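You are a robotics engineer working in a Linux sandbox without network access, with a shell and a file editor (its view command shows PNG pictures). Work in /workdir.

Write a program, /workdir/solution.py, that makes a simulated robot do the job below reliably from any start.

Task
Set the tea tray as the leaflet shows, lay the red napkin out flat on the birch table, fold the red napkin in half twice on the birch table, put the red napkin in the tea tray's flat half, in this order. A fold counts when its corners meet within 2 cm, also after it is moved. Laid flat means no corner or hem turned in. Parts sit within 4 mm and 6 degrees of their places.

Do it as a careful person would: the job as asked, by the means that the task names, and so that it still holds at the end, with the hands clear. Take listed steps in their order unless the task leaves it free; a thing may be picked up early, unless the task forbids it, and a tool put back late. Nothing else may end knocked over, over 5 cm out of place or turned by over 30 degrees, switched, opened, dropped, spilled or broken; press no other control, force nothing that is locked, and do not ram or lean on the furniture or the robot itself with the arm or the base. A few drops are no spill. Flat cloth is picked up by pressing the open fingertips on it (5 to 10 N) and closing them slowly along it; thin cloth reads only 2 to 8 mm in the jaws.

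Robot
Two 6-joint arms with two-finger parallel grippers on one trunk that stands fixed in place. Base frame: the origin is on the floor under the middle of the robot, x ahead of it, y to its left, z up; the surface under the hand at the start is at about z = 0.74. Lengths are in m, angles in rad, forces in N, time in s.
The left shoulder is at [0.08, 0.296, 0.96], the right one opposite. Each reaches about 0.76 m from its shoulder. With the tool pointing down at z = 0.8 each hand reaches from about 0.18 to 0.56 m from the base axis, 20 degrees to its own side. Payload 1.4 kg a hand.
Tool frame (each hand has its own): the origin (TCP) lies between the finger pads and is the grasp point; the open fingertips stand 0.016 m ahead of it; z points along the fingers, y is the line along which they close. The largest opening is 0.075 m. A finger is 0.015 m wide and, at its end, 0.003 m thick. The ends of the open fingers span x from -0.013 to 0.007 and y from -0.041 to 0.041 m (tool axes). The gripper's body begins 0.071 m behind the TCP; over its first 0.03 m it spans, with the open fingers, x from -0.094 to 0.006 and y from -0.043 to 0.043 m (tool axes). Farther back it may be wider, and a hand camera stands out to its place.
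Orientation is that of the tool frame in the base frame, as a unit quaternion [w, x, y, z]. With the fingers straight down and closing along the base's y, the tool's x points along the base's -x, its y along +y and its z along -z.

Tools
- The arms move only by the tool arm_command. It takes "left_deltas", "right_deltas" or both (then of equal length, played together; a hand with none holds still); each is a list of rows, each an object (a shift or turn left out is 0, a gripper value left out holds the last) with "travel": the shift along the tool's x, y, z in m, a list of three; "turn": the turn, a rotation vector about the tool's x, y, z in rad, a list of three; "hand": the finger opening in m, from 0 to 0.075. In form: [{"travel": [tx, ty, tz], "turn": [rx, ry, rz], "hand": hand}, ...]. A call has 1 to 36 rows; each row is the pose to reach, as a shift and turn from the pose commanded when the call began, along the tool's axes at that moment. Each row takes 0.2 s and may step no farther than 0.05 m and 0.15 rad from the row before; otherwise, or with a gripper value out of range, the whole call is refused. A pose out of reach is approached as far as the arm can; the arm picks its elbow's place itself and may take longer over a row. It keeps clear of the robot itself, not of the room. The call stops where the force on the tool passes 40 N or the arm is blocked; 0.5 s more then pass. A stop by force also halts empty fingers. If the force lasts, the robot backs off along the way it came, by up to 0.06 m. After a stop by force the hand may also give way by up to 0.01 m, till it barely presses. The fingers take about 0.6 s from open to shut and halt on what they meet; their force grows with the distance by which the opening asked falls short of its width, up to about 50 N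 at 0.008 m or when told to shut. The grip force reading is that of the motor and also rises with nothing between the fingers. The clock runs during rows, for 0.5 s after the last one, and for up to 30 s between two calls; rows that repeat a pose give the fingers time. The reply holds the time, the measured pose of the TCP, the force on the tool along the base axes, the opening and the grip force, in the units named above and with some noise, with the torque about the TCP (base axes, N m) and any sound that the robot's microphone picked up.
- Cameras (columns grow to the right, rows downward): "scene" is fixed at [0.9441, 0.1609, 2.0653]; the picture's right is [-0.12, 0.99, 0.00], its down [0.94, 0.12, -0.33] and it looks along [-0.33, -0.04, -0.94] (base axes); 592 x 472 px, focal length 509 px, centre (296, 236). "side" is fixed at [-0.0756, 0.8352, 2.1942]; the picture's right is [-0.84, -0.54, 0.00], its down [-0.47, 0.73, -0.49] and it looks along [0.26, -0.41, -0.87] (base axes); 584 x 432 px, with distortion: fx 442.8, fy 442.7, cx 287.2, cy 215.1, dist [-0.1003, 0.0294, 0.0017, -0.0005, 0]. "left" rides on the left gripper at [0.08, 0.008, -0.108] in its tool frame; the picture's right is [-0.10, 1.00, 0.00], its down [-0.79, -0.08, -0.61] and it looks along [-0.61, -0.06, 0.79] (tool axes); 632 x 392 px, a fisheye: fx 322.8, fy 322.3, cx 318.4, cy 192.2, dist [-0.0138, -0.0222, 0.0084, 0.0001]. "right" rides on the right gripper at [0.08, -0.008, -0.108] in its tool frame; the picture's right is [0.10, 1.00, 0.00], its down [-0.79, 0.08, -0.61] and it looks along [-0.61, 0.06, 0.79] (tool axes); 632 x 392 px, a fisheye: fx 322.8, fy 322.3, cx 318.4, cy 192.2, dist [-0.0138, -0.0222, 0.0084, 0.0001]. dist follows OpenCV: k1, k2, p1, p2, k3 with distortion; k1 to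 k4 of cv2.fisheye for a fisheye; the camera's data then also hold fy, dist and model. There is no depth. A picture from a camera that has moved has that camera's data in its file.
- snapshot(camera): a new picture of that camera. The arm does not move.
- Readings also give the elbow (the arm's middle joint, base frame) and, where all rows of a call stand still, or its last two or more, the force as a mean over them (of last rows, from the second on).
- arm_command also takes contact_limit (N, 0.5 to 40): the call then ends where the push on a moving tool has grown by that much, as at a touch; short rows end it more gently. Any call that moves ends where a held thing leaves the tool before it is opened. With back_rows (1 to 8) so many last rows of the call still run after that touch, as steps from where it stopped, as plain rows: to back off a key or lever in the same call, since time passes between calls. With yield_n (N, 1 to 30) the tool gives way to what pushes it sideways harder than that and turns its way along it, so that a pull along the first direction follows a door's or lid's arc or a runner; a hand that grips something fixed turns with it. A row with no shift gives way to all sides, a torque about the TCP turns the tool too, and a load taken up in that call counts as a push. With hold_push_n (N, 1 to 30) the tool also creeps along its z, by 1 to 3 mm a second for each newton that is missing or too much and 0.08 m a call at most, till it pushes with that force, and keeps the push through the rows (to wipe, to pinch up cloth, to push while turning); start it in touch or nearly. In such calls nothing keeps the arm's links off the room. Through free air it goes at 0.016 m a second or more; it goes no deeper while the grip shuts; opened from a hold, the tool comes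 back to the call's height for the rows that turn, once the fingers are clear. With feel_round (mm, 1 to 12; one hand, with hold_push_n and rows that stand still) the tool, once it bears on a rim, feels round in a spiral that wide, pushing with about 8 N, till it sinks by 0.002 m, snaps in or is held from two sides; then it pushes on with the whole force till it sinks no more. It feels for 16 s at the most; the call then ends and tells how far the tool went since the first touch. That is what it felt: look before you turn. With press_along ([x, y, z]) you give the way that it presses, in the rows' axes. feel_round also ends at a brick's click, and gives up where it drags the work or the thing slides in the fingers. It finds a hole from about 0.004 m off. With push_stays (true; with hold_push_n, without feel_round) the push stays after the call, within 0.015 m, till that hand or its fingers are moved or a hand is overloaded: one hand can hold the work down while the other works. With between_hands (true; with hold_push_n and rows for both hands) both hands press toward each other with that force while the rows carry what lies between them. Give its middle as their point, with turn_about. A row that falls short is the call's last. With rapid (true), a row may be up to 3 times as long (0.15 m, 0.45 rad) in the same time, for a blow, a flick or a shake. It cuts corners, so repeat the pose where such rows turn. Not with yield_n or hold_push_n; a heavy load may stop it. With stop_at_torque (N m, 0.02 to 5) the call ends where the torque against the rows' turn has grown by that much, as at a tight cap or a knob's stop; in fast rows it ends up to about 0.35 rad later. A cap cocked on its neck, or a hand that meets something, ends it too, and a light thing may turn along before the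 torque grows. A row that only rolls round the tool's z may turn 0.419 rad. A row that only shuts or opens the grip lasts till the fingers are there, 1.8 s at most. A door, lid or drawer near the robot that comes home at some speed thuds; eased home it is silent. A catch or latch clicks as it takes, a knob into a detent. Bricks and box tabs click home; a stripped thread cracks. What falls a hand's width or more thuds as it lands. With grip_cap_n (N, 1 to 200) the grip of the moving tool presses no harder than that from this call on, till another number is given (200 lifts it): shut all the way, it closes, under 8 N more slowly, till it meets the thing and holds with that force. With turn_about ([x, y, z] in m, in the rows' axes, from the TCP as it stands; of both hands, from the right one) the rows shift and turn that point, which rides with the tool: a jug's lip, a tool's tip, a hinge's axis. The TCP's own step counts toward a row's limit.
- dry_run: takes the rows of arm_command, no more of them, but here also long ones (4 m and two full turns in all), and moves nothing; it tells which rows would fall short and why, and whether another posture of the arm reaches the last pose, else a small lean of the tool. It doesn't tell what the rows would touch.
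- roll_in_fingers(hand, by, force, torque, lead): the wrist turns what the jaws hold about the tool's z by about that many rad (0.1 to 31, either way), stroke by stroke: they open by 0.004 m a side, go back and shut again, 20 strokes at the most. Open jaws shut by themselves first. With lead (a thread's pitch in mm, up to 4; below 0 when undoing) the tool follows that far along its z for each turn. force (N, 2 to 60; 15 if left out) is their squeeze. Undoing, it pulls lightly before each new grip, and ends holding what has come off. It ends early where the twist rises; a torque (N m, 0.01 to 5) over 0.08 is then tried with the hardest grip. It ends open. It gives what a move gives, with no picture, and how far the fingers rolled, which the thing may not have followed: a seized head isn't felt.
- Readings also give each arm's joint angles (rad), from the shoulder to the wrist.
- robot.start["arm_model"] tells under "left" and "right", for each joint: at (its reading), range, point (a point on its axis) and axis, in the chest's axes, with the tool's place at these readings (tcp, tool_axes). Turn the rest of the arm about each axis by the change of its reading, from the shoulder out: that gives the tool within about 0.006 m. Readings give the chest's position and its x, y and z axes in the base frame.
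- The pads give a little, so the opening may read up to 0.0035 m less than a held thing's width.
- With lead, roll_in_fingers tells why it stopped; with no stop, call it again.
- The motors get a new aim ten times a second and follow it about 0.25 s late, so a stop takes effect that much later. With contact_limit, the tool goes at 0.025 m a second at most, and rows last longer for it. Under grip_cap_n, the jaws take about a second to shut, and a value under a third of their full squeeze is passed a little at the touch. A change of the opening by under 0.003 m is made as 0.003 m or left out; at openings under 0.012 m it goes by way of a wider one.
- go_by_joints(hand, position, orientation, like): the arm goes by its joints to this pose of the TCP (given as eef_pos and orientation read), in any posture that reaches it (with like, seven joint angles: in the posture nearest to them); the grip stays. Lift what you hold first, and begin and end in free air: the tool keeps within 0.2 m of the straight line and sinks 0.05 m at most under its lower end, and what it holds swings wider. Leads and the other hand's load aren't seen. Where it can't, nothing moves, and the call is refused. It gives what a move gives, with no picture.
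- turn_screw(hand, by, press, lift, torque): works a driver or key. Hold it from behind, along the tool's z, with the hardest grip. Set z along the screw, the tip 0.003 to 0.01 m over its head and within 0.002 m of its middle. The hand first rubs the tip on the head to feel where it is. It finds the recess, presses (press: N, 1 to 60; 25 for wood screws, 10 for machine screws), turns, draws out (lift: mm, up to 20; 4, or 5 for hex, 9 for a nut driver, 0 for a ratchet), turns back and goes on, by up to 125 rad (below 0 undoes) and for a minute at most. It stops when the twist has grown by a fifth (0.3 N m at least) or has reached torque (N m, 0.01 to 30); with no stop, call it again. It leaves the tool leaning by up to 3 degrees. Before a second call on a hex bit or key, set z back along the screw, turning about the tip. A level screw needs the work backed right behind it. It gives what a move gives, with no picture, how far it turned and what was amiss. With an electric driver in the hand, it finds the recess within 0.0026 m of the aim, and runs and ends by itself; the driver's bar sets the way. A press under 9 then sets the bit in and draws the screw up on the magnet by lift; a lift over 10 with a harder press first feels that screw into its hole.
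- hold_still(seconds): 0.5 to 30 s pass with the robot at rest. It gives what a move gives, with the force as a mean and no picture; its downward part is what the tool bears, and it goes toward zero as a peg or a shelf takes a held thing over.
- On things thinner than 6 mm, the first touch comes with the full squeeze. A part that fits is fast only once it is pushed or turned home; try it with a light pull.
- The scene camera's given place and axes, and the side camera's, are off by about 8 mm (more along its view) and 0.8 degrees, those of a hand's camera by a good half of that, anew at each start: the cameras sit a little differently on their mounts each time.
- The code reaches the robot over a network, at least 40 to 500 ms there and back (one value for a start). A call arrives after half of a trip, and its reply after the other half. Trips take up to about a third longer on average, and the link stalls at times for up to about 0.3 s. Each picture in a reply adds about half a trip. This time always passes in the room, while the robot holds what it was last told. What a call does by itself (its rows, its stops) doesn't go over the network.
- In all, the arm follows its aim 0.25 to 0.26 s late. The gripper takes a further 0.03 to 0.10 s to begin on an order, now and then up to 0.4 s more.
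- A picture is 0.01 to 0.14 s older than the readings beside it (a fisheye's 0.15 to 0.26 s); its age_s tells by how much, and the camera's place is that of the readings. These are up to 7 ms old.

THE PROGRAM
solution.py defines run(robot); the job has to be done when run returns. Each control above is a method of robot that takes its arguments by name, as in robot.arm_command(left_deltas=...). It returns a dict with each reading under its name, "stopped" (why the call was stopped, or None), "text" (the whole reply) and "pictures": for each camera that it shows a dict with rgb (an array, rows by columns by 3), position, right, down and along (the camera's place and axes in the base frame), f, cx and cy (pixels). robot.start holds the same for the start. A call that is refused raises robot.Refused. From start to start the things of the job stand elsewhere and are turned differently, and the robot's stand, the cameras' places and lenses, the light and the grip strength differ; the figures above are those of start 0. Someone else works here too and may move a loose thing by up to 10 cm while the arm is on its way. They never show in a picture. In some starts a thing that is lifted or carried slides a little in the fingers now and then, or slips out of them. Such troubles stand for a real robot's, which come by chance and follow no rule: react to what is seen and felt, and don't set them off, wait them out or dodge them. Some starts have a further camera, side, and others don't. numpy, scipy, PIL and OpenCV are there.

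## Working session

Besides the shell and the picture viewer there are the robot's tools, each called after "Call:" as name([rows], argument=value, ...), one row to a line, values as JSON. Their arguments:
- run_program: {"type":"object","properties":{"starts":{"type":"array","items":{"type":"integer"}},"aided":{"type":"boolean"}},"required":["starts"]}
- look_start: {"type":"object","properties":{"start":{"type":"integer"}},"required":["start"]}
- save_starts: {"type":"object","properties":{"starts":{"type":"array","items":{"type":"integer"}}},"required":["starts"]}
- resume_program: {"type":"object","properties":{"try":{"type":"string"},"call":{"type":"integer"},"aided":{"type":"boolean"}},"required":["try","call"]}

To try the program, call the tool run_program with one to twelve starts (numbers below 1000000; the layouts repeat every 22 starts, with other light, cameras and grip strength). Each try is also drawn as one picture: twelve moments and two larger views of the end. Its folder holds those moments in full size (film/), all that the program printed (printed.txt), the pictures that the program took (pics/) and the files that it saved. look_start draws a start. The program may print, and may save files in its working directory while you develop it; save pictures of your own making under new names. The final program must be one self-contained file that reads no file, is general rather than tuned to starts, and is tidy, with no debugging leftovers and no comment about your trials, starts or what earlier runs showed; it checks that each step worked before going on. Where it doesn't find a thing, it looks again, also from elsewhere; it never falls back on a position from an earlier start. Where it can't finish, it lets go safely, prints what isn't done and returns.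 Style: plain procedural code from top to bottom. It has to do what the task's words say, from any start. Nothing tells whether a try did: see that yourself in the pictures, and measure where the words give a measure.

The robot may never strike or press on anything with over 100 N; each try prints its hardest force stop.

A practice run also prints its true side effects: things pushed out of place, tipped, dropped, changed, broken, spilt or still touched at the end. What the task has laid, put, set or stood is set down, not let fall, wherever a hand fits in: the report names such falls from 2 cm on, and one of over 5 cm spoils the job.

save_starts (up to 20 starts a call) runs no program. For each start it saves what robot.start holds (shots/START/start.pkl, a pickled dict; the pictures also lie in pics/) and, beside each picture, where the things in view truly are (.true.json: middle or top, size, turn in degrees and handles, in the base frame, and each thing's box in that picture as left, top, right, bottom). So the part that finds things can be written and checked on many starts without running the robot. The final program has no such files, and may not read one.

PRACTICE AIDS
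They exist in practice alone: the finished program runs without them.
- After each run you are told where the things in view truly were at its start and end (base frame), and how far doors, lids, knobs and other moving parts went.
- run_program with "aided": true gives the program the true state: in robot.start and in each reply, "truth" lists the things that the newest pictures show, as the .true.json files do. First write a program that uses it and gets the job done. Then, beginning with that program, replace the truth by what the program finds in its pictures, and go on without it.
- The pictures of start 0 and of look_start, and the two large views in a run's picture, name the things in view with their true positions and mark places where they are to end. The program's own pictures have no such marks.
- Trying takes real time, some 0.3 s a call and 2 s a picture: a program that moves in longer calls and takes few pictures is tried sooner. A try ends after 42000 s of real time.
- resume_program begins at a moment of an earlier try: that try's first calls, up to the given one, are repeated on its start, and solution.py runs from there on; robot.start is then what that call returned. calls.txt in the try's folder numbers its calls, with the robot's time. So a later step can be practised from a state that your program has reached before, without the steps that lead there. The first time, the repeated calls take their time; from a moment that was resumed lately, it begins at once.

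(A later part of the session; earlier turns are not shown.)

```bash
cd /workdir && sed -n 1,330p src/d_parts.py
```

```text
# ---------------------------------------------------------------- seeing the parts
# A part is a stack of drums (radius, foot, top) on its own z axis. "bore" is the radius of its opening; "grip" is
# the radius by which it is held and how low the fingertips may go; "step" is the colour step at its silhouette;
# "tint" is its colour beside the table's, with the leeway.

GREEN, TEAL = (-0.55, -0.12, 0.45, 0.24), (-0.8, 0.2, 0.55, 0.2)
BAMBOO, WHITE = (0.17, -0.18, 0.13, 0.17), (-0.1, 0.2, 0.11, 0.16)
PARTS = {
    "mint tea tin": {"drums": [(0.0244, 0.0005, 0.06)], "grip": (0.0244, 0.028), "tint": GREEN},
    "sugar pot": {"drums": [(0.021, 0.0015, 0.044)], "bore": 0.018, "grip": (0.021, 0.02), "tint": WHITE},
    "sugar pot lid": {"drums": [(0.0165, 0.0015, 0.008), (0.0215, 0.008, 0.018)], "grip": (0.0215, 0.008),
                      "tint": BAMBOO, "on": "sugar pot", "sinks": 0.0075},
    "tea cup": {"drums": [(0.028, 0.002, 0.072)], "bore": 0.025, "grip": (0.028, 0.036), "tint": TEAL},
    "tea infuser": {"drums": [(0.0235, 0.0015, 0.042), (0.029, 0.042, 0.054)], "bore": 0.022, "grip": (0.029, 0.042),
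                    "tint": WHITE, "on": "tea cup", "sinks": 0.043},
    "cup lid": {"drums": [(0.0212, 0.0015, 0.007), (0.029, 0.007, 0.0115), (0.009, 0.019, 0.03)], "grip": (0.009, 0.019),
                "tint": TEAL, "on": "tea infuser", "sinks": 0.007},
}
PLAINEST_FIRST = ("mint tea tin", "tea cup", "cup lid", "sugar pot lid", "tea infuser", "sugar pot")


def height(name):
    return PARTS[name]["drums"][-1][2]


def widest(name):
    """Radius and top of a part's widest drum."""
    radius, _, top = max(PARTS[name]["drums"])
    return radius, top


def part_outline(name, frame, eye):
    """A part's rims and sides, for the part at pose `frame`; some of them lie behind the part itself."""
    part, edges = PARTS[name], []
    x, y, _ = apply(inverse(frame), eye)
    for radius, foot, top in part["drums"]:
        count = 16 if radius < 0.01 else 40
        edges += [ring(UP * top, radius, ANY, count), ring(UP * foot, radius, ANY, count)]
        for side in (-1, 1):
            angle = np.arctan2(y, x) + side * np.arccos(min(1.0, radius / (np.hypot(x, y) + 1e-9)))
            outward = np.array([np.cos(angle), np.sin(angle), 0])
            edges.append(edge(radius * outward + UP * (foot + 0.002), radius * outward + UP * (top - 0.002), outward,
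                              ANY, int((top - foot) / 0.003) + 1))
    if "bore" in part:
        edges.append(ring(UP * height(name), part["bore"], BRIGHTER))
    return placed(frame, np.vstack(edges))


def drums_of(frames):
    return [(frame,) + drum for name, frame in frames.items() for drum in PARTS[name]["drums"]]


def insert_drums(tray):
    """The tray's insert, as far as it hides what stands in its recesses."""
    return [(on_table(tray) @ pose((x, y, 0)), radius + 0.003, 0, TRAY_INSERT) for x, y, radius in RECESSES.values()]


def at_each(frames, points):
    """The same points of a thing, for each of many poses of it."""
    return points @ frames[:, :3, :3].swapaxes(1, 2) + frames[:, None, :3, 3]


def resting_poses(w, name, spots):
    """The poses in which a part can rest with its foot over these spots: upright, or leaning off the board."""
    board, foot = on_table(w["places"]["board"]), PARTS[name]["drums"][0][0] - 0.0015
    spots = np.c_[spots, np.full(len(spots), TABLE_Z)]
    local = apply(inverse(board), spots)[:, :2]
    beyond = np.abs(local) - BOARD
    inside = beyond.max(1) <= 0
    outward = np.where(inside[:, None], beyond == beyond.max(1, keepdims=True), np.maximum(beyond, 0))
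    off = np.where(inside, beyond.max(1), np.linalg.norm(outward, axis=1))
    downhill = np.cross(UP, unit(outward * np.sign(local)) @ board[:3, :2].T)
    lean = np.arctan(BOARD_TOP / np.maximum(off + 0.95 * foot, 0.01))
    tray = apply(inverse(on_table(w["places"]["tray"])), spots)[:, :2]
    level = np.where(np.all(np.abs(tray) < TRAY, 1), np.where(tray[:, 1] > INSERT_EDGE, TRAY_INSERT, TRAY_FLOOR),
                     np.where(off < 0.003, BOARD_TOP, 0))
    frames = np.tile(np.eye(4), (2, len(spots), 1, 1))
    frames[1, :, :3, :3] = Rotation.from_rotvec(downhill * lean[:, None]).as_matrix()
    frames[:, :, :3, 3] = spots + np.array([level, foot * np.sin(lean)])[:, :, None] * UP
    return frames[np.array([(off < 0.003) | (off > foot - 0.003), (off > -0.01) & (off < foot + 0.002)])]


def tint_share(w, view, name, frames):
    """For each pose of a part: how much of its picture has its colour, and how much of it shows."""
    radius, top = widest(name)
    foot = max(PARTS[name]["drums"])[1]
    body = np.vstack([0.75 * radius * spokes(6) + UP * z for z in (top, 0.5 * (foot + top), 0.8 * foot + 0.2 * top)])
    pixels = project(view, at_each(frames, body))
    tint, shows = PARTS[name]["tint"], sample(view["free"], pixels)
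    gaps = (sample(tints(w, view), pixels) - tint[:2]) / tint[2:]
    return np.mean(shows / (1 + np.sum(gaps ** 2, -1) ** 3), 1), shows.mean(1)


def outline_scores(view, name, frames, drums):
    """For each pose of a part: how well its outline fits a picture."""
    eye, scores = view["pose"][:3, 3], np.zeros(len(frames))
    rays = frames[:, :3, 3] - eye
    groups = np.unique(np.round(np.c_[unit(rays) / 0.15, frames[:, :2, 2] / 0.1]), axis=0, return_inverse=True)[1].ravel()
    maps = edge_maps(view, 3.5)
    for group in range(groups.max() + 1):
        members = np.flatnonzero(groups == group)
        middle = frames[members[len(members) // 2]]
        outline = part_outline(name, middle, eye)
        outline = outline[~hidden(outline[:, :3], eye, drums + drums_of({name: middle}))]
        normals = in_picture(view, view["pose"], outline)[1]
        ways = np.round(np.arctan2(normals[:, 1], normals[:, 0]) * 12 / np.pi).astype(int) % 12
        pixels = np.round(project(view, at_each(frames[members], apply(inverse(middle), outline[:, :3])))).astype(int)
        pixels = np.clip(pixels, 0, np.array(maps.shape[:0:-1]) - 1)
        scores[members] = maps[ways, pixels[..., 1], pixels[..., 0]].sum(1)
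    return scores


def nudged(frame, x):
    return frame @ small_motion(np.r_[x, 0])


def other_drums(w, name):
    return drums_of({other: frame for other, frame in w["parts"].items() if other != name}) + insert_drums(w["places"]["tray"])


def fit_part(w, name, views, start, sigma):
    """Refine a part's pose; also tells how well it fits (0 to 1)."""
    drums = other_drums(w, name)

    def model_for(view):
        def model(x):
            frame = nudged(start, x)
            return view["pose"], part_outline(name, frame, view["pose"][:3, 3]), drums + drums_of({name: frame})
        return view, range(5), model

    x, _, found = fit(np.zeros(5), np.array(sigma), [model_for(view) for view in views], (4, 3, 2, 2))
    return nudged(start, x), agreement(found)[0]


def best_pose(w, name, views, frames, sigma=None, expected=None):
    """The pose near one of `frames` in which a part best fits the pictures, and how well it does (0 to 1)."""
    share, shows = np.sum([tint_share(w, view, name, frames) for view in views], 0)
    share = share / np.maximum(shows, 0.4 * len(views))
    frames, share, best = frames[share > 0.25], share[share > 0.25], (0.0, None, 0.0)
    if not len(frames):
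        return best[1:]
    views, drums = [view for view in views if view["name"] in HANDS], other_drums(w, name)
    scores = np.sqrt(np.minimum(share, 0.5)) * sum(outline_scores(view, name, frames, drums) for view in views)
    if expected is not None:
        ends = np.array([(0, 0, 0), UP * height(name)])
        scores *= 1 - np.minimum(np.linalg.norm(at_each(frames, ends) - apply(expected, ends), axis=2).max(1) * 25, 0.12)
    plainest = scores.max()
    while scores.max() > max(0.6 * plainest, 0):
        start = frames[scores.argmax()]
        tilt = (3 if start[2, 2] < np.cos(4 * DEG) else 0.6) * DEG
        frame, fits = fit_part(w, name, views, start, sigma or (0.003, 0.003, 0.0015, tilt, tilt))
        best = max(best, (fits * scores.max(), frame, fits), key=lambda entry: entry[0])
        like = np.linalg.norm(frames[:, :3, 3] - start[:3, 3], axis=1) < 0.006
        scores[like & (frames[:, :3, 2] @ start[:3, 2] > np.cos(5 * DEG))] = 0
        plainest *= 1.08
    return best[1:]


def free_poses(w, name, spots):
    """The resting poses of a part over these spots that no other part is in the way of."""
    frames = resting_poses(w, name, spots)
    for other, frame in w["parts"].items():
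        if other != name:
            gaps = np.linalg.norm(frames[:, :2, 3] - frame[:2, 3], axis=1)
            frames = frames[gaps > 0.8 * (widest(name)[0] + widest(other)[0])]
    return frames


def find_parts(w, views):
    """Find the parts that aren't set yet. Returns the names of those that weren't found."""
    spots = grid((0.22, 0.003), (0.45, 0.003), (0, 1)) + (-0.18, 0.15, 0)
    spots = apply(on_table(w["places"]["table"]), spots)[:, :2]
    w["parts"] = {name: w["parts"][name] for name in w["set"]}
    for name in PLAINEST_FIRST:
        if name not in w["set"]:
            frame, share = best_pose(w, name, views, free_poses(w, name, spots))
            if share > 0.35:
                w["parts"][name] = frame
    return [name for name in PARTS if name not in w["parts"]]


def move_tray(w, place):
    """Note a new place of the tray, and of the parts that are set in it."""
    motion = on_table(place) @ inverse(on_table(w["places"]["tray"]))
    w["parts"].update({name: motion @ w["parts"][name] for name in w["set"]})
    w["places"]["tray"] = place


def fit_room(w, view, start):
    """Fit to a picture a hand camera's own motion (6), the tray's (3) and that of the part set last (2)."""
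    hand, tray = view["name"], on_table(w["places"]["tray"])
    tip = inverse(w["mounts"][hand] @ small_motion(w["errors"][hand][15:]))

    def model_for(names):
        def model(x):
            camera, places = view["pose"] @ small_motion(x[:6]), dict(w["places"], tray=w["places"]["tray"] + x[6:9])
            frames = dict(w["parts"])
            frames.update({name: shifted(frames[name], np.r_[x[9:], 0]) for name in w["set"][-1:]})
            frames.update({name: on_table(places["tray"]) @ inverse(tray) @ frames[name] for name in w["set"]})
            outlines = [part_outline(name, frames[name], camera[:3, 3]) for name in w["set"] if "tray" in names]
            if hand in w["held"]:
                frames[w["held"][hand][0]] = camera @ tip @ w["held"][hand][1]
            drums = [(frame, radius + 0.002 * (name not in w["set"]), foot, top)
                     for name, frame in frames.items() for radius, foot, top in PARTS[name]["drums"]]
            drums += [drum for name, drum in zip(RECESSES, insert_drums(places["tray"])) if name in w["set"]]
            return camera, np.vstack([room_outline(places, camera, names)] + outlines), drums
        return view, range(11), model

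    sigma = np.r_[[0.003] * 3, [0.008] * 3, 0.001, 0.001, 0.005, 0.0005, 0.0005]
    x, _, found = fit(np.r_[start[:3, 3], rotvec(start[:3, :3]), np.zeros(5)], sigma,
                      [model_for(["tray"]), model_for(["table", "board"])], (12, 9, 7, 5, 3, 2, 2), np.zeros(11))
    return x, found


def look(w, hand):
    """A picture of a hand's camera; the furniture in it corrects the hand's pose and the tray's place."""
    remember(w)  #DBG
    view = take(w, hand)
    starts = [np.eye(4), inverse(view["pose"]) @ w["local"][hand] @ view["pose"]]
    x, found = max((fit_room(w, view, start) for start in starts), key=lambda result: agreement(result[1])[1])
    if found[0][0].sum() > 80 and agreement(found[:1])[0] < 0.4:
        place, share = search_tray(view, w["places"]["tray"])
        print("  tray moved?", place, w["places"]["tray"], share)  #DBG
        if share > 0.5:
            move_tray(w, place)
            x, found = fit_room(w, view, starts[0])
    print("  look", len(w["robot"].log) - 1, np.round([agreement([one]) for one in found], 2).ravel(), np.round(x * 1000, 1))  #DBG
    if agreement(found)[0] > 0.35:
        w["local"][hand] = view["pose"] @ small_motion(x[:6]) @ inverse(view["pose"])
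        move_tray(w, w["places"]["tray"] + x[6:9])
        w["parts"].update({name: shifted(w["parts"][name], np.r_[x[9:], 0]) for name in w["set"][-1:]})
    return dict(view, pose=w["local"][hand] @ view["pose"])


def search_tray(view, around):
    """Look for a tray that has been moved; also tells how well the place found fits."""
    place = search_furniture(view, "tray", around, ((0.11, 0.005), (0.11, 0.005), (20 * DEG, 2 * DEG)), 4.0)
    place = search_furniture(view, "tray", place, ((0.006, 0.0015), (0.006, 0.0015), (2 * DEG, 0.5 * DEG)), 1.5)
    return fit_furniture(view, "tray", place)


def near_poses(frame, shifts):
    frames = np.tile(frame, (len(shifts), 1, 1))
    frames[:, :3, 3] += shifts
    return frames


def see_loose(w, view, name, within):
    """Find a loose part again near its last place. True if it is there."""
    shifts = grid((within, 0.0012), (within, 0.0012), (0, 1))
    frames = np.vstack([free_poses(w, name, w["parts"][name][:2, 3] + shifts[:, :2]), near_poses(w["parts"][name], shifts)])
    frame, share = best_pose(w, name, [view], frames, expected=w["parts"][name])
    if share > 0.35:
        w["parts"][name] = frame
        print("    loose", np.round(apply(frame, UP * height(name) / 2), 4), round(np.arccos(frame[2, 2]) / DEG, 1), round(share, 2), truth(w, name))  #DBG
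    return share > 0.35


def see_held(w, view):
    """Find how the part in a hand sits between its fingers; it counts as unmoved unless another pose fits much better."""
    hand = view["name"]
    name, held = w["held"][hand]
    tip = hand_pose(w, hand)
    if PARTS[name]["grip"][0] == widest(name)[0]:
        view = dict(view, free=free_area(w, view, fingers=False))
    short = height(name) - PARTS[name]["grip"][1] < 0.02
    shifts = grid((0.009, 0.0012), (0.001, 0.001), (0.009, 0.0012)) @ tip[:3, :3].T
    turns = grid((6 * DEG * short, 6 * DEG), (21 * DEG, 1.5 * DEG), (0, 1))
    frames = np.vstack([near_poses(tip @ pose(UP * 0.01, rot(turn)) @ pose(UP * -0.01) @ held, shifts) for turn in turns])
    sigma = (0.002, 0.0007, 0.002, (2 if short else 0.5) * DEG, 3 * DEG)
    frame, share = best_pose(w, name, [view], frames, sigma, tip @ held)
    unmoved, old_share = fit_part(w, name, [view], tip @ held, (0.0005, 0.0005, 0.0005, 0.2 * DEG, 0.4 * DEG))
    w["parts"][name] = frame if share > max(0.35, old_share + 0.12) else unmoved
    w["held"][hand] = name, inverse(tip) @ w["parts"][name]
    print("    held", np.round(w["held"][hand][1][:3, 3] * 1000, 1), np.round(w["held"][hand][1][:2, 2] / DEG, 1), round(share, 2), round(old_share, 2))  #DBG


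def goal_of(w, name):
    """Where a part belongs, and how deep it goes in."""
    if name in RECESSES:
        return on_table(w["places"]["tray"]) @ pose(RECESSES[name][:2] + (TRAY_FLOOR,)), TRAY_INSERT - TRAY_FLOOR
    below, sinks = PARTS[name]["on"], PARTS[name]["sinks"]
    return pose(apply(w["parts"][below], UP * (height(below) - sinks))), sinks


def see_seated(w, view, name):
    """Find a part that was let go at its place. True if it sits there; if it is perched, its pose is noted."""
    goal, _ = goal_of(w, name)
    middle, tilts = pose(UP * height(name) / 2), grid((20 * DEG, 4 * DEG), (20 * DEG, 4 * DEG))
    shifts = grid((0.006, 0.0015), (0.006, 0.0015), (0.006, 0.002)) + 0.004 * UP
    frames = np.vstack([near_poses(nudged(goal @ middle, np.r_[0, 0, 0, tilt]) @ inverse(middle), shifts)
                        for tilt in tilts[np.linalg.norm(tilts, axis=1) < 21 * DEG]])
    frame, share = best_pose(w, name, [view], frames, expected=goal)
    if share < 0.3:
        del w["parts"][name]
        return False
    off = (frame @ middle - goal @ middle)[:3, 3]
    print("    seated?", np.round(off * 1000, 1), round(np.arccos(frame[2, 2]) / DEG, 1), round(share, 2), truth(w, name))  #DBG
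    seated = np.linalg.norm(off[:2]) < 0.004 and off[2] < 0.0035 and frame[2, 2] > np.cos(6.5 * DEG)
    w["parts"][name] = goal if seated else frame
    return seated


# ---------------------------------------------------------------- planning grasps

PLATE = (0.178, 0.8, 0.895)                # the robot's own plate: front, underside, top
TRAVEL_Z = 0.89


def hand_points(width):
    """Points on the fingers, the gripper's body, its camera and the wrist, in the tool frame."""
    camera = box_corners((0.074, 0.102), (-0.023, 0.023), (-0.104, -0.132))
    stalk = box_corners((0.0, 0.08), (-0.012, 0.012), (-0.11, -0.13))
    wrist = box_corners((-0.08, -0.005), (-0.035, 0.035), (-0.1, -0.2))
    shares = np.linspace(0, 0.5, 3)[:, None, None, None]
    points = np.vstack([(solid[:, None] * shares + solid[None] * (1 - shares)).reshape(-1, 3)
                        for solid in hand_solids(width) + [camera, stalk, wrist]])
    return np.unique(points.round(4), axis=0)


HAND_POINTS = np.vstack([box_corners((0.102,), (-0.023, 0.023), (-0.104, -0.132)), (0.05, 0, -0.12),
                         box_corners((-0.094, 0.008), (-0.05, 0.05), (-0.062, -0.1)),
                         box_corners((0,), (-0.035, 0.035), (0, -0.03))])


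def clearance(w, points, but=()):
    """How far a set of points, or each of many sets, keeps from the table and from what stands on it."""
    tray, board = (apply(inverse(on_table(w["places"][name])), points) for name in ("tray", "board"))
```

```bash
cd /workdir && sed -n 330,600p src/d_parts.py
```

```text
    tray, board = (apply(inverse(on_table(w["places"][name])), points) for name in ("tray", "board"))
    gaps = [tray[..., 2],
            np.maximum(np.max(np.abs(board[..., :2]) - BOARD, -1), board[..., 2] - BOARD_TOP),
            np.maximum(np.max(np.abs(tray[..., :2]) - TRAY, -1), tray[..., 2] - TRAY_RIM)]
    for name, frame in w["parts"].items():
        if name not in but:
            x, y, z = np.moveaxis(apply(inverse(frame), points), -1, 0)
            gaps.append(np.maximum(np.hypot(x, y) - widest(name)[0], z - height(name)))
    return np.min(gaps, (0, -1))


def plate_clearance(points):
    x, _, z = np.moveaxis(points, -1, 0)
    return np.max([x - PLATE[0], PLATE[1] - z, z - PLATE[2]], 0).min(-1) - 0.005


def arms_apart(w, poses):
    """How far the two arms keep from each other with their tools at these poses."""
    balls = []
    for hand in HANDS:
        arm = w["arms"][hand]
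        chain = np.vstack([forward(arm, solve_joints(arm, poses[hand]))[1][1:5], apply(poses[hand], (-0.044, 0, -0.1))])
        links = np.vstack([np.linspace(a, b, 8) for a, b in zip(chain, chain[1:])])
        tips = apply(poses[hand], HAND_POINTS)
        balls.append(np.vstack([np.c_[links, np.full(len(links), 0.035)], np.c_[tips, np.zeros(len(tips))]]))
    left, right = balls[0][:, None], balls[1]
    return np.min(np.linalg.norm(left[..., :3] - right[:, :3], axis=-1) - left[..., 3] - right[:, 3])


def facing(frame, azimuth):
    """A round part's pose, turned about its own axis so that its x axis points toward `azimuth`."""
    side = unit(np.cross(frame[:3, 2], (np.cos(azimuth), np.sin(azimuth), 0)))
    return pose(frame[:3, 3], np.c_[np.cross(side, frame[:3, 2]), side, frame[:3, 2]])


def grip_of(name, lean):
    """The tool's pose in a part's frame when it holds the part at this lean."""
    axes = tool(0, lean)
    on_axis = np.array([0.0005 + 0.003 * np.clip(lean / (35 * DEG), -1, 1), 0, TIP - 0.004 * abs(np.sin(lean))])
    lowest = max((x - on_axis[0]) * np.sin(lean) for x in (-0.006, 0.007)) + (TIP - on_axis[2]) * np.cos(lean)
    return pose(UP * (PARTS[name]["grip"][1] + lowest) - axes @ on_axis, axes)


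def wide_for(name):
    return min(OPEN, 2 * PARTS[name]["grip"][0] + 0.02)


def rise_for(name):
    """How far the hand goes up from a part for its fingers to be well clear of it."""
    return height(name) - PARTS[name]["grip"][1] + 0.02


def best_azimuth(w, hand, name, frame, grip, rise, but):
    """The side from which to hold a part at `frame`, and a mark for it: below 0 it can't be done."""
    radial = np.arctan2(*(frame[:3, 3] - w["arms"][hand]["base"])[1::-1])
    points, best = hand_points(wide_for(name)), (-np.inf, 0.0)
    for turn in np.array([0, 15, -15, 30, -30, 45, -45, 60, -60, 75, -75, 90, -90]) * DEG:
        targets = [facing(frame, radial + turn) @ pose(UP * up) @ grip for up in (0, rise)]
        room = min(joint_room(w, hand, target) for target in targets)
        swept = np.vstack([apply(target, points) for target in targets])
        gap = min(clearance(w, swept, but), plate_clearance(swept))
        mark = min(1.0, room / 0.15, (gap - 0.002) / 0.009) - 0.12 * abs(turn)
        best = max(best, (mark, radial + turn))
        if best[0] >= 1 - 0.12 * abs(turn):
            break
    return best


def stack_of(name):
    """A part and those that it comes to lie on."""
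    return [name] + (stack_of(PARTS[name]["on"]) if "on" in PARTS[name] else [])


def plan_move(w, hand, name):
    """The lean and azimuth with which a part is best taken: so that it can be set in its place, if that can be."""
    plans, (goal, depth) = [], goal_of(w, name)
    for lean in np.arange(-40, 56, 5) * DEG:
        grip = grip_of(name, lean)
        taking, azimuth = best_azimuth(w, hand, name, w["parts"][name], grip, rise_for(name), [name])
        setting = best_azimuth(w, hand, name, goal, grip, depth + 0.02, stack_of(name))[0] if lean >= 0 else -1
        mark = taking + 0.5 * min(setting, 0.7) * (setting > 0.15) + 0.1 * setting * (setting > 0.7)
        plans.append((mark - 0.2 * abs(lean - 15 * DEG), lean, azimuth, taking, setting))
    print("  plan", name, np.round(max(plans)[3:], 2), np.round(np.array(max(plans)[1:3]) / DEG))  #DBG
    return max(plans)[1:3]


def low_route(w, hand, target):
    """Poses that carry the held part to the tool pose `target`: round or over the others, and no higher than needed."""
    name, held = w["held"][hand]
    body = np.vstack([radius * spokes(12) + UP * z for radius, foot, top in PARTS[name]["drums"] for z in (foot, top)])
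    points, here, routes = np.vstack([hand_points(opening(w, hand)), apply(held, body)]), aim(w, hand), []
    for *detour, early in grid((0.08, 0.08), (0.08, 0.08), (0, 1), (1, 1)):
        route = [pose(between(here, target, share)[:3, 3] + np.sin(share * np.pi) * np.array(detour),
                      between(here, target, share + early * share * (1 - share))[:3, :3]) for share in np.linspace(0, 1, 21)]
        levels = np.full(len(route), min(here[2, 3], target[2, 3]))
        for index, step in enumerate(route):
            while clearance(w, apply(step, points) + UP * (levels[index] - step[2, 3]), [name]) < 0.012:
                levels[index] += 0.006
        levels = np.max([np.pad(levels, 1)[first:first + len(route)] for first in range(3)], 0)
        route = [shifted(step, UP * (level - step[2, 3])) for step, level in zip(route, levels)]
        room = min(min(joint_room(w, hand, step), 10 * plate_clearance(apply(step, points))) for step in route[2:-2:2])
        cost = np.mean(levels) + 0.08 * np.linalg.norm(detour) + 0.002 * abs(early) + 2 * max(0, 0.05 - room)
        routes.append((cost, route + [target]))
    return min(routes, key=lambda entry: entry[0])[1]


# ---------------------------------------------------------------- setting the tray

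def high_route(w, hand, target, level=TRAVEL_Z):
    """Poses that lead up over all that stands on the table, across by the joints, and down to a pose."""
    arm, corners = w["arms"][hand], [shifted(end, UP * max(0, level - end[2, 3])) for end in (aim(w, hand), target)]
    for index, corner in enumerate(corners):
        drawn_back = [corner @ pose((0, 0, -back)) for back in np.arange(0, 0.1, 0.01)]
        corners[index] = max(drawn_back, key=lambda end: min(0.05, joint_room(w, hand, end)))
    first, last = (np.clip(solve_joints(arm, as_read(w, hand, end)), *(arm["range"] + (0.08, -0.08)).T) for end in corners)
    across = [best_correction(w, hand, q) @ forward(arm, q)[0] for q in np.linspace(first, last, 7)]
    return [shifted(step, UP * max(0, level - 0.02 - step[2, 3])) for step in across] + [target]


def travel(w, hand, target, **options):
    """Go to a pose by the high route, and come to rest. True if the hand has got there."""
    done = any(move(w, hand, *high_route(w, hand, target), **options) for _ in range(3))
    come_to_rest(w)
    return done


def holds(w, hand):
    return abs(opening(w, hand) + 0.001 - 2 * PARTS[w["held"][hand][0]]["grip"][0]) < 0.005


def let_go(w, hand):
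    """Open the fingers and draw the hand up from the part that it held."""
    name, _ = w["held"].pop(hand)
    set_grip(w, hand, wide_for(name))
    move(w, hand, shifted(aim(w, hand), UP * rise_for(name)), speed=0.08)
    come_to_rest(w)


def pick(w, hand, name):
    """Take a loose part and lift it a little. True if it is in the hand."""
    def above(gap):
        return facing(w["parts"][name], azimuth) @ pose(UP * gap) @ grip_of(name, lean)

    lean, azimuth = plan_move(w, hand, name)
    if not (travel(w, hand, above(rise_for(name) + 0.015), grip=OPEN) and see_loose(w, look(w, hand), name, 0.02)):
        return False
    lean, azimuth = plan_move(w, hand, name)
    come_down(w, hand, above(rise_for(name) - 0.004), grip=wide_for(name))
    for gap in (0.009, 0):
        if not (see_loose(w, look(w, hand), name, 0.01) and sink_to(w, hand, above(gap), contact_limit=15)):
            move(w, hand, above(rise_for(name)), speed=0.08)
            return False
    set_grip(w, hand, 0, grip_cap_n=30)
    w["held"][hand] = name, inverse(grip_of(name, lean))
    print("  gripped", opening(w, hand), truth(w, name))  #DBG
    if holds(w, hand):
        move(w, hand, shifted(hand_pose(w, hand), 0.02 * UP), speed=0.06)
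        come_to_rest(w)
    if not holds(w, hand):
        let_go(w, hand)
        return False
    see_held(w, look(w, hand))
    return True


def put_aside(w, hand):
    """Stand the held part on a free spot of the drying board, from where it can be taken anew."""
    name, held = w["held"][hand]
    spots = apply(on_table(w["places"]["board"]), grid((0.01, 0.01), (BOARD[1] - 0.03, 0.02), (0, 1)) + UP * BOARD_TOP)
    choices = []
    for spot in spots:
        gap = clearance(w, spot + (widest(name)[0] + 0.015) * spokes(16) + 0.015 * UP, [name])
        if gap > 0:
            mark, azimuth = best_azimuth(w, hand, name, pose(spot), inverse(held), rise_for(name), [name])
            distance = np.linalg.norm(spot - w["parts"][name][:3, 3])
            choices.append((mark + 20 * gap - distance, facing(pose(spot), azimuth)))
    frame = max(choices, key=lambda choice: choice[0])[1]
    print("  aside", np.round(max(c[0] for c in choices), 2), np.round(frame[:3, 3], 3))  #DBG
    move(w, hand, *low_route(w, hand, shifted(frame, 0.02 * UP) @ inverse(held)), speed=0.12)
    come_to_rest(w)
    see_held(w, look(w, hand))
    sink_to(w, hand, shifted(frame, 0.009 * UP) @ inverse(w["held"][hand][1]), contact_limit=10)
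    move(w, hand, shifted(frame, -0.002 * UP) @ inverse(w["held"][hand][1]), speed=0.02, contact_limit=6)
    let_go(w, hand)
    w["parts"][name] = frame


def seat(w, hand, azimuth):
    """Line the held part up over its place and lower it in. True if it has gone all the way down."""
    name = w["held"][hand][0]

    def offset():
        see_held(w, look(w, hand))
        print("  over", np.round((w["parts"][name][:3, 3] - goal_of(w, name)[0][:3, 3]) * 1000, 1), round(np.arccos(w["parts"][name][2, 2]) / DEG, 1), truth(w, name))  #DBG
        return w["parts"][name][:3, 3] - goal_of(w, name)[0][:3, 3]

    off = offset()
    for gap, leeway in ((0.012, 0), (0.005, 0.001), (0.005, 0.001), (0.005, 0.0014), (0.005, 0.002)):
        goal, depth = goal_of(w, name)
        come_down(w, hand, shifted(facing(goal, azimuth), UP * (depth + gap)) @ inverse(w["held"][hand][1]))
        if not holds(w, hand):
            return False
        off = offset()
        if np.linalg.norm(off[:2]) < leeway:
            break
    for level in (depth - 0.006, -0.002)[int(depth < 0.015):]:
        move(w, hand, shifted(aim(w, hand), UP * (level - off[2])), speed=0.02, contact_limit=10)
        come_to_rest(w)
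        off = offset()
        if not holds(w, hand) or off[2] > max(level, 0) + 0.0035:
            return False
    return True


def place(w, hand):
    """Set the held part in its place, or back on the board if it can't be done with this grip. True if it is set."""
    name, (goal, depth) = w["held"][hand][0], goal_of(w, w["held"][hand][0])
    for _ in range(3):
        held = w["held"][hand][1]
        mark, azimuth = best_azimuth(w, hand, name, goal, inverse(held), depth + 0.02, stack_of(name))
        if mark < 0.05 or abs(held[1, 2]) > np.sin(5 * DEG) or held[0, 2] > np.sin(12 * DEG):
            break
        move(w, hand, *low_route(w, hand, shifted(facing(goal, azimuth), UP * (depth + 0.026)) @ inverse(held)), speed=0.12)
        come_to_rest(w)
        if holds(w, hand) and seat(w, hand, azimuth):
            let_go(w, hand)
            return see_seated(w, look(w, hand), name)
        if not holds(w, hand):
            break
        move(w, hand, shifted(aim(w, hand), UP * (goal[2, 3] + depth + 0.02 - w["parts"][name][2, 3])), speed=0.06)
    if holds(w, hand):
        put_aside(w, hand)
    else:
        let_go(w, hand)
        del w["parts"][name]
    return False


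def survey(w):
    """Look over the board and the tray, and find the loose parts anew."""
    park(w, ["left"])
    views, targets = [take(w, w["fixed"][0])], calibration_poses(w)["left"]
    for target in targets[:3] + targets[4:6]:
        travel(w, "left", target)
        views.append(look(w, "left"))
    find_parts(w, views)


def set_tray(w, views):
    """Set the parts in the leaflet's order."""
    find_parts(w, views)
    for name in PARTS:
        for _ in range(6):
            print("==", name, w["reading"]["t"])  #DBG
            if name not in w["parts"]:
                survey(w)
            if name not in w["parts"]:
                continue
            if not pick(w, "left", name):
                del w["parts"][name]
            elif place(w, "left"):
                w["set"].append(name)
                print("  SET", truth(w, name))  #DBG
                break
        else:
            raise RuntimeError("the " + name + " could not be set in its place")
```

```bash
cd /workdir && cat src/e_cloth.py exp/cx.py exp/c2.py exp/c3.py src_dev.py cs.py dv.py build.py
```

```text
# ---------------------------------------------------------------- seeing the napkin

CELL = 0.002                               # of the map on which the napkin is drawn


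def map_axes(w):
    table = w["places"]["table"]
    return table[0] + np.arange(-0.48, 0.3, CELL), table[1] + np.arange(-0.68, 0.4, CELL)


def red_map(w, view, level=0.002):
    """Where on the table a picture shows the napkin, and where it shows anything at all."""
    xs, ys = map_axes(w)
    tint = top_view(view, tints(w, view), xs, ys, level)
    shows = top_view(view, view["free"], xs, ys, level) > 0.99
    return shows & (tint[..., 0] > 0.27) & (tint[..., 1] > -0.08), shows


def napkin_outline(w, red):
    """The outline of the largest red patch, anticlockwise."""
    xs, ys = map_axes(w)
    red = cv2.morphologyEx(np.uint8(red), cv2.MORPH_CLOSE, np.ones((3, 3), np.uint8))
    contours = cv2.findContours(red, cv2.RETR_EXTERNAL, cv2.CHAIN_APPROX_NONE)[0]
    cells = max(contours, key=cv2.contourArea)[:, 0]
    return np.c_[xs[cells[:, 1]], ys[cells[:, 0]]]


# ---------------------------------------------------------------- handling cloth

def fingertips(spot, azimuth, lean, gap=0.0):
    """The tool's pose when its fingertips are `gap` over a spot of the table."""
    axes = tool(azimuth, lean)
    return pose((spot[0], spot[1], TABLE_Z + gap) - axes @ (np.clip(0.04 * lean, -0.006, 0.007), 0, TIP), axes)


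def press(w, hand, widths, force=7):
    """Press the fingertips on the table while they go through these openings."""
    here = aim(w, hand)
    return play(w, {hand: [here] * len(widths)}, {hand: widths}, hold_push_n=force, press_along=(-here[2, :3]).tolist(),
                grip_cap_n=200)


def pinch(w, hand, spot, azimuth, lean, width=0.055, force=7):
    """Take up a pleat of cloth. True if there is some between the fingers."""
    travel(w, hand, fingertips(spot, azimuth, lean, 0.05), grip=width)
    sink_to(w, hand, fingertips(spot, azimuth, lean, 0.025))
    move(w, hand, fingertips(spot, azimuth, lean, 0.006), speed=0.04)
    press(w, hand, np.r_[[width] * 8, np.linspace(width, 0, 7)], force)
    print("  pinch", hand, opening(w, hand), np.round((hand_pose(w, hand) - fingertips(spot, azimuth, lean))[:3, 3] * 1000, 1))  #DBG
    return opening(w, hand) > 0.0009


def hand_mark(w, hand, target, width=0.055):
    """A mark for a pose at the table: 1 where the arm is well within its range and clear of things, below 0 if it isn't."""
    points = hand_points(width)
    points = apply(target, points[points[:, 2] < -0.015])
    return min(1.0, joint_room(w, hand, target) / 0.15, clearance(w, points) / 0.008, plate_clearance(points) / 0.01)


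def reaching(w, hand, target):
    """A pose in the air, with the fingers pointed farther outward if the arm needs that."""
    tip = apply(target, UP * TIP)
    axis = unit(np.cross(tip - w["arms"][hand]["base"], UP))
    poses = [pose(tip) @ pose(turn=rot(axis * pitch)) @ pose(-tip) @ target for pitch in np.arange(0, 75, 5) * DEG]
    return max(poses, key=lambda candidate: min(0.15, joint_room(w, hand, candidate)))

def tcorners(w):
    T=w['robot'].truth; tb=T['birch table']['top']
    G=on_table(w['places']['table'])@inverse(on_table(np.r_[tb[:2],0]))
    return apply(G,T['red napkin']['own_corners'])
def shot(w,tag,cams=('scene',)):
    remember(w)
    for c in cams: take(w,c)
    t=w['robot'].truth['red napkin']; c=np.array(t['own_corners'])
    print('SHOT',len(w['robot'].log)-len(cams),tag,'t',w['robot'].t,'open',t['lies_open'],'top',t['top_z'],'sides',np.round(np.linalg.norm(c-np.roll(c,-1,0),axis=1)*1000),'z',np.round((c[:,2]-.74)*1000),'w',opening(w,'left'),opening(w,'right'))
def az_of(d): return np.arctan2(d[1],d[0])
def way(a): return np.array([np.cos(a),np.sin(a)])
def lean_for(w,hand,spot,az,gap=0,leans=(10,20,0,30,35,40,45)):
    return max(leans,key=lambda l:min(.15,joint_room(w,hand,fingertips(spot,az,l*DEG,gap))))*DEG
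def resync(w,hands=HANDS):
    come_to_rest(w)
    for h in hands: w['commanded'][h]=read_pose(w,h)
def best_tool(w,h,spot,az,both=True):
    return max(((a,l*DEG) for a in ((az,az+np.pi) if both else (az,)) for l in (0,10,20,30,35,40,45,-10)),key=lambda t:hand_mark(w,h,fingertips(spot,*t))-.2*abs(t[1]))
def lay(w,ends,d,run,high,tag=None):
    d=np.r_[d,0]
    R={h:[reaching(w,h,shifted(e,d*run*s+UP*(high*s+.01))) for s in (1,.75,.5,.25)]+[shifted(e,.01*UP)] for h,e in ends.items()}
    move_hands(w,{h:[reaching(w,h,shifted(aim(w,h),UP*high*s)) for s in (.3,1)]+R[h][:1] for h in ends},speed=.15,rest=3)
    resync(w,list(ends))
    if len(ends)>1: print('  apart',round(apart(hand_pose(w,'left')@pose(UP*TIP),hand_pose(w,'right')@pose(UP*TIP))[0],3),round(apart(R['left'][0]@pose(UP*TIP),R['right'][0]@pose(UP*TIP))[0],3))
    if tag: shot(w,tag,('scene',)+tuple(ends))
    move_hands(w,{h:R[h][1:] for h in ends},speed=.12,rest=1)
def up(w,hands,by=.07): move_hands(w,{h:[shifted(aim(w,h),by*UP)] for h in hands},speed=.1); resync(w,hands)
def run(robot):
    w=make_world(robot); calibrate(w); checkpoint(w,'cal'); k=start_number()//22
    shot(w,'start'); c=tcorners(w)[:,:2]
    inw={'left':-45*DEG,'right':130*DEG}; C={'left':c[3],'right':c[2]}
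    inset=[.035,.025,.035,.025][k]; width=[.055,.045,.055,.045][k]
    az={'left':-45*DEG,'right':40*DEG}
    for h in ('right','left'):
        p=C[h]+inset*way(inw[h]); pinch(w,h,p,az[h],lean_for(w,h,p,az[h]),width); shot(w,'pinched',(h,))
    move_hands(w,{h:[shifted(aim(w,h),.08*UP)] for h in HANDS},speed=.1); resync(w); shot(w,'lifted',('scene','left','right'))
    tb=w['places']['table']; near=tb[0]-.4; y=tb[1]-.26; half=[.118,.125,.118,.125][k]
    def both(u,gap,lean): return {h:[fingertips((near+u,y+s*half),-45*DEG if gap<.2 else -25*DEG,lean*DEG,gap)] for h,s in (('left',1),('right',-1))}
    move_hands(w,both(.3,.34,50),speed=.15,rest=5); shot(w,'hang',('scene','left','right'))
    move_hands(w,both(.38,.32,50),speed=.15,rest=5)
    move_hands(w,both(.21,.16,35),speed=.12); shot(w,'half')
    move_hands(w,both(.05,.012,20),speed=.12,rest=2); shot(w,'laid',('scene','left','right'))
    if k<2:
        move_hands(w,both(.04,.004,20),speed=.05); play(w,{h:[aim(w,h)]*3 for h in HANDS},{h:.055 for h in HANDS})
    else:
        for h in HANDS: press(w,h,np.r_[[0]*6,np.linspace(0,width+.01,5)],4)
    move_hands(w,{h:[shifted(aim(w,h),.06*UP)] for h in HANDS},speed=.08); resync(w); shot(w,'released',('left','right'))
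    park(w); shot(w,'flat'); checkpoint(w,'flat')
def run(robot):
    w=make_world(robot); calibrate(w); checkpoint(w,'cal'); k=start_number()//22
    tb=w['places']['table']; near=tb[0]-.4; y=tb[1]-.26
    # style: spot (in from top hem, in from side hem), tool azimuth for the left corner (mirrored for the right)
    styles=[(.025,.025,45),(.014,.014,45),(.012,.025,0),(.025,.012,90),(.015,.012,90)]
    for trial in range(7):
        c=tcorners(w)[:,:2]; a,b,az=styles[[k,k,k,k,k,(k+1)%5,4][trial]]; force=[7,7,5,4,3,5,5][trial]
        along=unit(c[3]-c[2]); inw=np.array([along[1],-along[0]]); ends={}; ok=True
        for h,s,i in (('right',-1,2),('left',1,3)):
            if trial==0: inw=way((175 if h=='right' else 0)*DEG*0+(85 if h=='right' else 0)*DEG); along=np.array([-inw[1],inw[0]])
            p=c[i]+a*inw-s*b*along; e=(near+.06+a,y+s*(.15-b+(0 if az==90 else -.012)+.008))
            turn=az_of(inw); opts=[]
            for f in (0,np.pi):
                t0=best_tool(w,h,p,turn+s*az*DEG+f,False); t1=best_tool(w,h,e,s*az*DEG+f,False)
                opts.append((min(hand_mark(w,h,fingertips(p,*t0)),hand_mark(w,h,fingertips(e,*t1)))-.2*(t0[1]+t1[1]),t0,t1))
            m,t0,t1=max(opts)
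            if trial==0 and h=='left': t0=best_tool(w,h,p,-60*DEG,False)
            print('plan',h,round(m,2),np.round(np.r_[t0,t1]/DEG))
            ok&=pinch(w,h,p,*t0,force=force); ends[h]=fingertips(e,*t1)
        if ok: lay(w,ends,way(0),.3,.28,'hang')
        for h in HANDS: press(w,h,np.r_[[0]*6,np.linspace(0,.055,4)],3)
        up(w,HANDS); park(w); shot(w,'flat'); print('TRIAL',trial,a,b,az,force,ok); checkpoint(w,f'flat{trial}')

# ---- dev wrapper
import pickle, sys, os, traceback, time
np.set_printoptions(precision=4,suppress=True,linewidth=170)
class Logged:
    def __init__(s,robot): s.r=robot; s.start=robot.start; s.Refused=robot.Refused; s.log=[('start',{},dict(robot.start))]; s.truth={}; s.states={}; s.note(robot.start); s.t=0
    def note(s,r):
        for t in r.get('truth') or []: s.truth[t['name']]=t
        s.t=r.get('t',getattr(s,'t',0))
    def __getattr__(s,name):
        def call(**kw):
            r=getattr(s.r,name)(**kw); s.log.append((name,kw,r)); s.note(r)
            x=[l[:230] for l in r['text'].split('\n') if not l.startswith(('left_','right_','chest','t:','left joints allow','right joints allow','taken','stops so far','head pan'))]
            if x: print('  !!',len(s.log)-1,r.get('t'),x[0][:32]+' (contact)' if 'changed by as much as was asked' in x[0] else x)
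            return r
        return call
def checkpoint(w,tag):
    pickle.dump({k:v for k,v in w.items() if k!='robot'},open(f'w_{tag}.pkl','wb')); print('CHECKPOINT',tag,'call',len(w['robot'].log)-1,'t',w['robot'].t)
def remember(w):
    if hasattr(w['robot'],'states'): w['robot'].states[len(w['robot'].log)]=pickle.dumps({k:v for k,v in w.items() if k not in('robot','reading')})
def restore(robot,path):
    w=pickle.load(open(path,'rb')); w['robot']=robot; return w
def truth(w,name):
    t=getattr(w['robot'],'truth',{}).get(name)
    return t and ((t['centre'],t['tilt']) if name in PARTS else t)
def start_number(): return int(os.getcwd().split('start')[-1].split('_')[0])
_run=run
def run(robot):
    out=sys.stdout; sys.stdout=open('dbg.txt','w',buffering=1); robot=Logged(robot)
    try: _run(robot)
    except Exception: traceback.print_exc(file=sys.stdout); print('CRASH',traceback.format_exc()[-300:],file=out)
    finally:
        for e in robot.log:
            for p in (e[2].get('pictures') or {}).values():
                if isinstance(p.get('rgb'),np.ndarray): p['jpg']=None
        pickle.dump(robot.log,open('log.pkl','wb')); pickle.dump(robot.states,open('states.pkl','wb')); sys.stdout=out
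# cs.py RUN [tags] [cams] : sheet of SHOT pictures; scene pictures are redrawn from above
from dv import *
import sys,re
def topim(w,v,res=.002,level=.002):
    tb=w['places']['table']; xs=tb[0]+np.arange(.08,-.44,-res); ys=tb[1]+np.arange(.2 if '-w' in sys.argv else -.0,-.62,-res)
    return np.clip(top_view(v,v['rgb'],xs,ys,level),0,255).astype(np.uint8).copy()
if __name__=='__main__':
    a=[x for x in sys.argv[1:] if x[0]!='-']; tags=a[1].split(',') if len(a)>1 and a[1]!='all' else None; cams=a[2].split(',') if len(a)>2 else ['scene']
    ims=[];L=[];cols=0
    for d in sorted(sum([glob.glob(f'runs/{x}*') for x in a[0].split(',')],[])):
        run=d[5:]; n=0; log=load(run)
        for l in open(d+'/dbg.txt'):
            if l.startswith('SHOT') and (tags is None or l.split()[2] in tags):
                c=int(l.split()[1]); w=state(run,c)
                while c<len(log) and log[c][0]=='snapshot':
                    if log[c][1]['camera'] in cams:
                        v=view_at(w,log,c)
                        im=topim(w,v) if v['name']=='scene' else cv2.resize(np.uint8(255*(v['rgb'][:,120:520]/255)**.8),(310,260),interpolation=cv2.INTER_AREA) if v['name'] in HANDS else cv2.resize(np.uint8(v['rgb']),(310,260))
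                        ims.append(im); L.append(f'{run[9:]} {l.split()[2]} {v["name"][0]}'); n+=1
                    c+=1
        cols=max(cols,n)
    cols=int(a[3]) if len(a)>3 else min(cols,6)
    sheet(ims,'a',cols,float(a[4]) if len(a)>4 else 1,L)
import pickle,cv2,numpy as np,glob,json
from lib import *
from tl import sheet
np.set_printoptions(precision=4,suppress=True,linewidth=170)
def load(run): return pickle.load(open(glob.glob(f'runs/{run}/log.pkl')[0],'rb'))
def world(run,tag):
    return pickle.load(open(f'runs/{run}/w_{tag}.pkl','rb'))
class One:
    def __init__(s,r): s.r=r; s.log=[]
    def snapshot(s,camera): return s.r
def view_at(w,log,i):
    j=max(k for k in range(i) if 'left_eef_pos' in log[k][2])
    w['reading']=log[j][2]; w['robot']=One(log[i][2])
    v=take(w,log[i][1]['camera']); v['call']=i; v['truth']={t['name']:t for t in log[i][2].get('truth') or []}
    return v
def views(w,log,names=None):
    return [view_at(w,log,i) for i,e in enumerate(log) if e[0]=='snapshot' and (names is None or e[1]['camera'] in names)]
def draw(view,outline,good=None,scale=2,camera=None,im=None,color=None):
    if im is None: im=cv2.resize(np.clip(view['rgb'],0,255).astype(np.uint8),None,fx=scale,fy=scale,interpolation=cv2.INTER_CUBIC)
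    px=project(view,outline[:,:3],camera)
    for k,p in enumerate(px):
        if abs(p).max()<3000:
            c=color or ((0,255,0) if good is None or good[k] else (255,0,255))
            cv2.circle(im,tuple(np.round(((p+.5)*scale-.5)*16).astype(int)),16,c,-1,cv2.LINE_AA,4)
    return im
def alltruth(log):
    T={}
    for e in log:
        for t in e[2].get('truth') or []: T.setdefault(t['name'],t)
    return T
import io,contextlib
def quiet(f,*a,**k):
    o=io.StringIO()
    with contextlib.redirect_stdout(o): r=f(*a,**k)
    return r,o.getvalue()
_L={}
def state(run,c):
    if run not in _L: _L[run]=load(run),pickle.load(open(f'runs/{run}/states.pkl','rb'))
    log,S=_L[run]; w=pickle.loads(S[c]); j=max(k for k in range(c) if 'left_eef_pos' in log[k][2]); w['reading']=log[j][2]; w['robot']=One(log[c][2])
    w['robot'].truth={t['name']:t for t in log[c][2].get('truth') or []}
    return w
def calls(run):
    if run not in _L: _L[run]=load(run),pickle.load(open(f'runs/{run}/states.pkl','rb'))
    return sorted(_L[run][1])
def overlay(w,v,name,frame=None,size=200,scale=2):
    f=w['parts'][name] if frame is None else frame
    o=part_outline(name,f,v['pose'][:3,3]); o=o[~hidden(o[:,:3],v['pose'][:3,3],drums_of({name:f}))]
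    vv=dict(v,rgb=255*(v['rgb']/255)**.7); im=draw(vv,o,scale=scale,color=(255,0,255))
    c=project(v,apply(f,UP*height(name)/2))
    return cv2.getRectSubPix(im,(int(size*scale),int(size*scale)),tuple(float(a) for a in c*scale))
#!/usr/bin/env python3
import sys,glob
final='--final' in sys.argv; extra=[a for a in sys.argv[1:] if not a.startswith('--')]
s=''.join(open(f).read() for f in sorted(glob.glob('src/*.py')))
if final: s=''.join(l for l in s.splitlines(True) if not l.rstrip().endswith('#DBG')).rstrip()+'\n'
else:
    open('lib.py','w').write(s+'\ndef run(robot): pass\n'*('def run(' not in s)+open('src_dev.py').read())
    s+=''.join(open(f).read() for f in extra)+open('src_dev.py').read()
compile(s,'solution.py','exec')
if '--lib' not in sys.argv: open('solution.py','w').write(s)
```

```bash
cd /workdir && ls runs | tail -20 && python3 cs.py 015 start,lifted,hang,half,laid,flat scene 6 1 && grep SHOT runs/015_start53/dbg.txt
```

```text
011_start6
011_start7
012_start1
012_start12
012_start6
012_start7
013_start1
013_start6
013_start7
014_start10
014_start12
014_start17
014_start6
014_start9
015_start53
015_start9
016_start31
016_start53
016_start75
016_start9
SHOT 32 start t 59.2 open 0.36 top 0.795 sides [ 91. 145. 265. 145.] z [24.  1.  1.  1.] w 0.075 0.075
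SHOT 41 pinched t 81.5 open 0.35 top 0.795 sides [ 90. 121. 236. 145.] z [24.  1.  0.  1.] w 0.075 0.002
SHOT 51 pinched t 101.8 open 0.33 top 0.793 sides [ 89. 121. 218. 139.] z [23.  1.  0.  6.] w 0.0018 0.002
SHOT 55 lifted t 106.2 open 0.31 top 0.822 sides [ 88. 121. 213. 131.] z [21.  1. 50. 36.] w 0.0018 0.002
SHOT 59 hang t 111.8 open 0.16 top 1.109 sides [286. 228. 258. 213.] z [113. 117. 337. 324.] w 0.0018 0.002
SHOT 64 half t 117.1 open 0.36 top 0.918 sides [276. 185. 283. 162.] z [ 17.   9. 146. 154.] w 0.0018 0.002
SHOT 66 laid t 120.5 open 0.77 top 0.774 sides [300. 246. 282. 269.] z [ 1.  9.  3. 26.] w 0.0018 0.002
SHOT 74 released t 131.4 open 0.83 top 0.769 sides [300. 261. 300. 277.] z [1. 9. 1. 1.] w 0.065 0.065
SHOT 77 flat t 136.2 open 0.83 top 0.769 sides [300. 261. 300. 277.] z [1. 9. 1. 1.] w 0.0749 0.075
```

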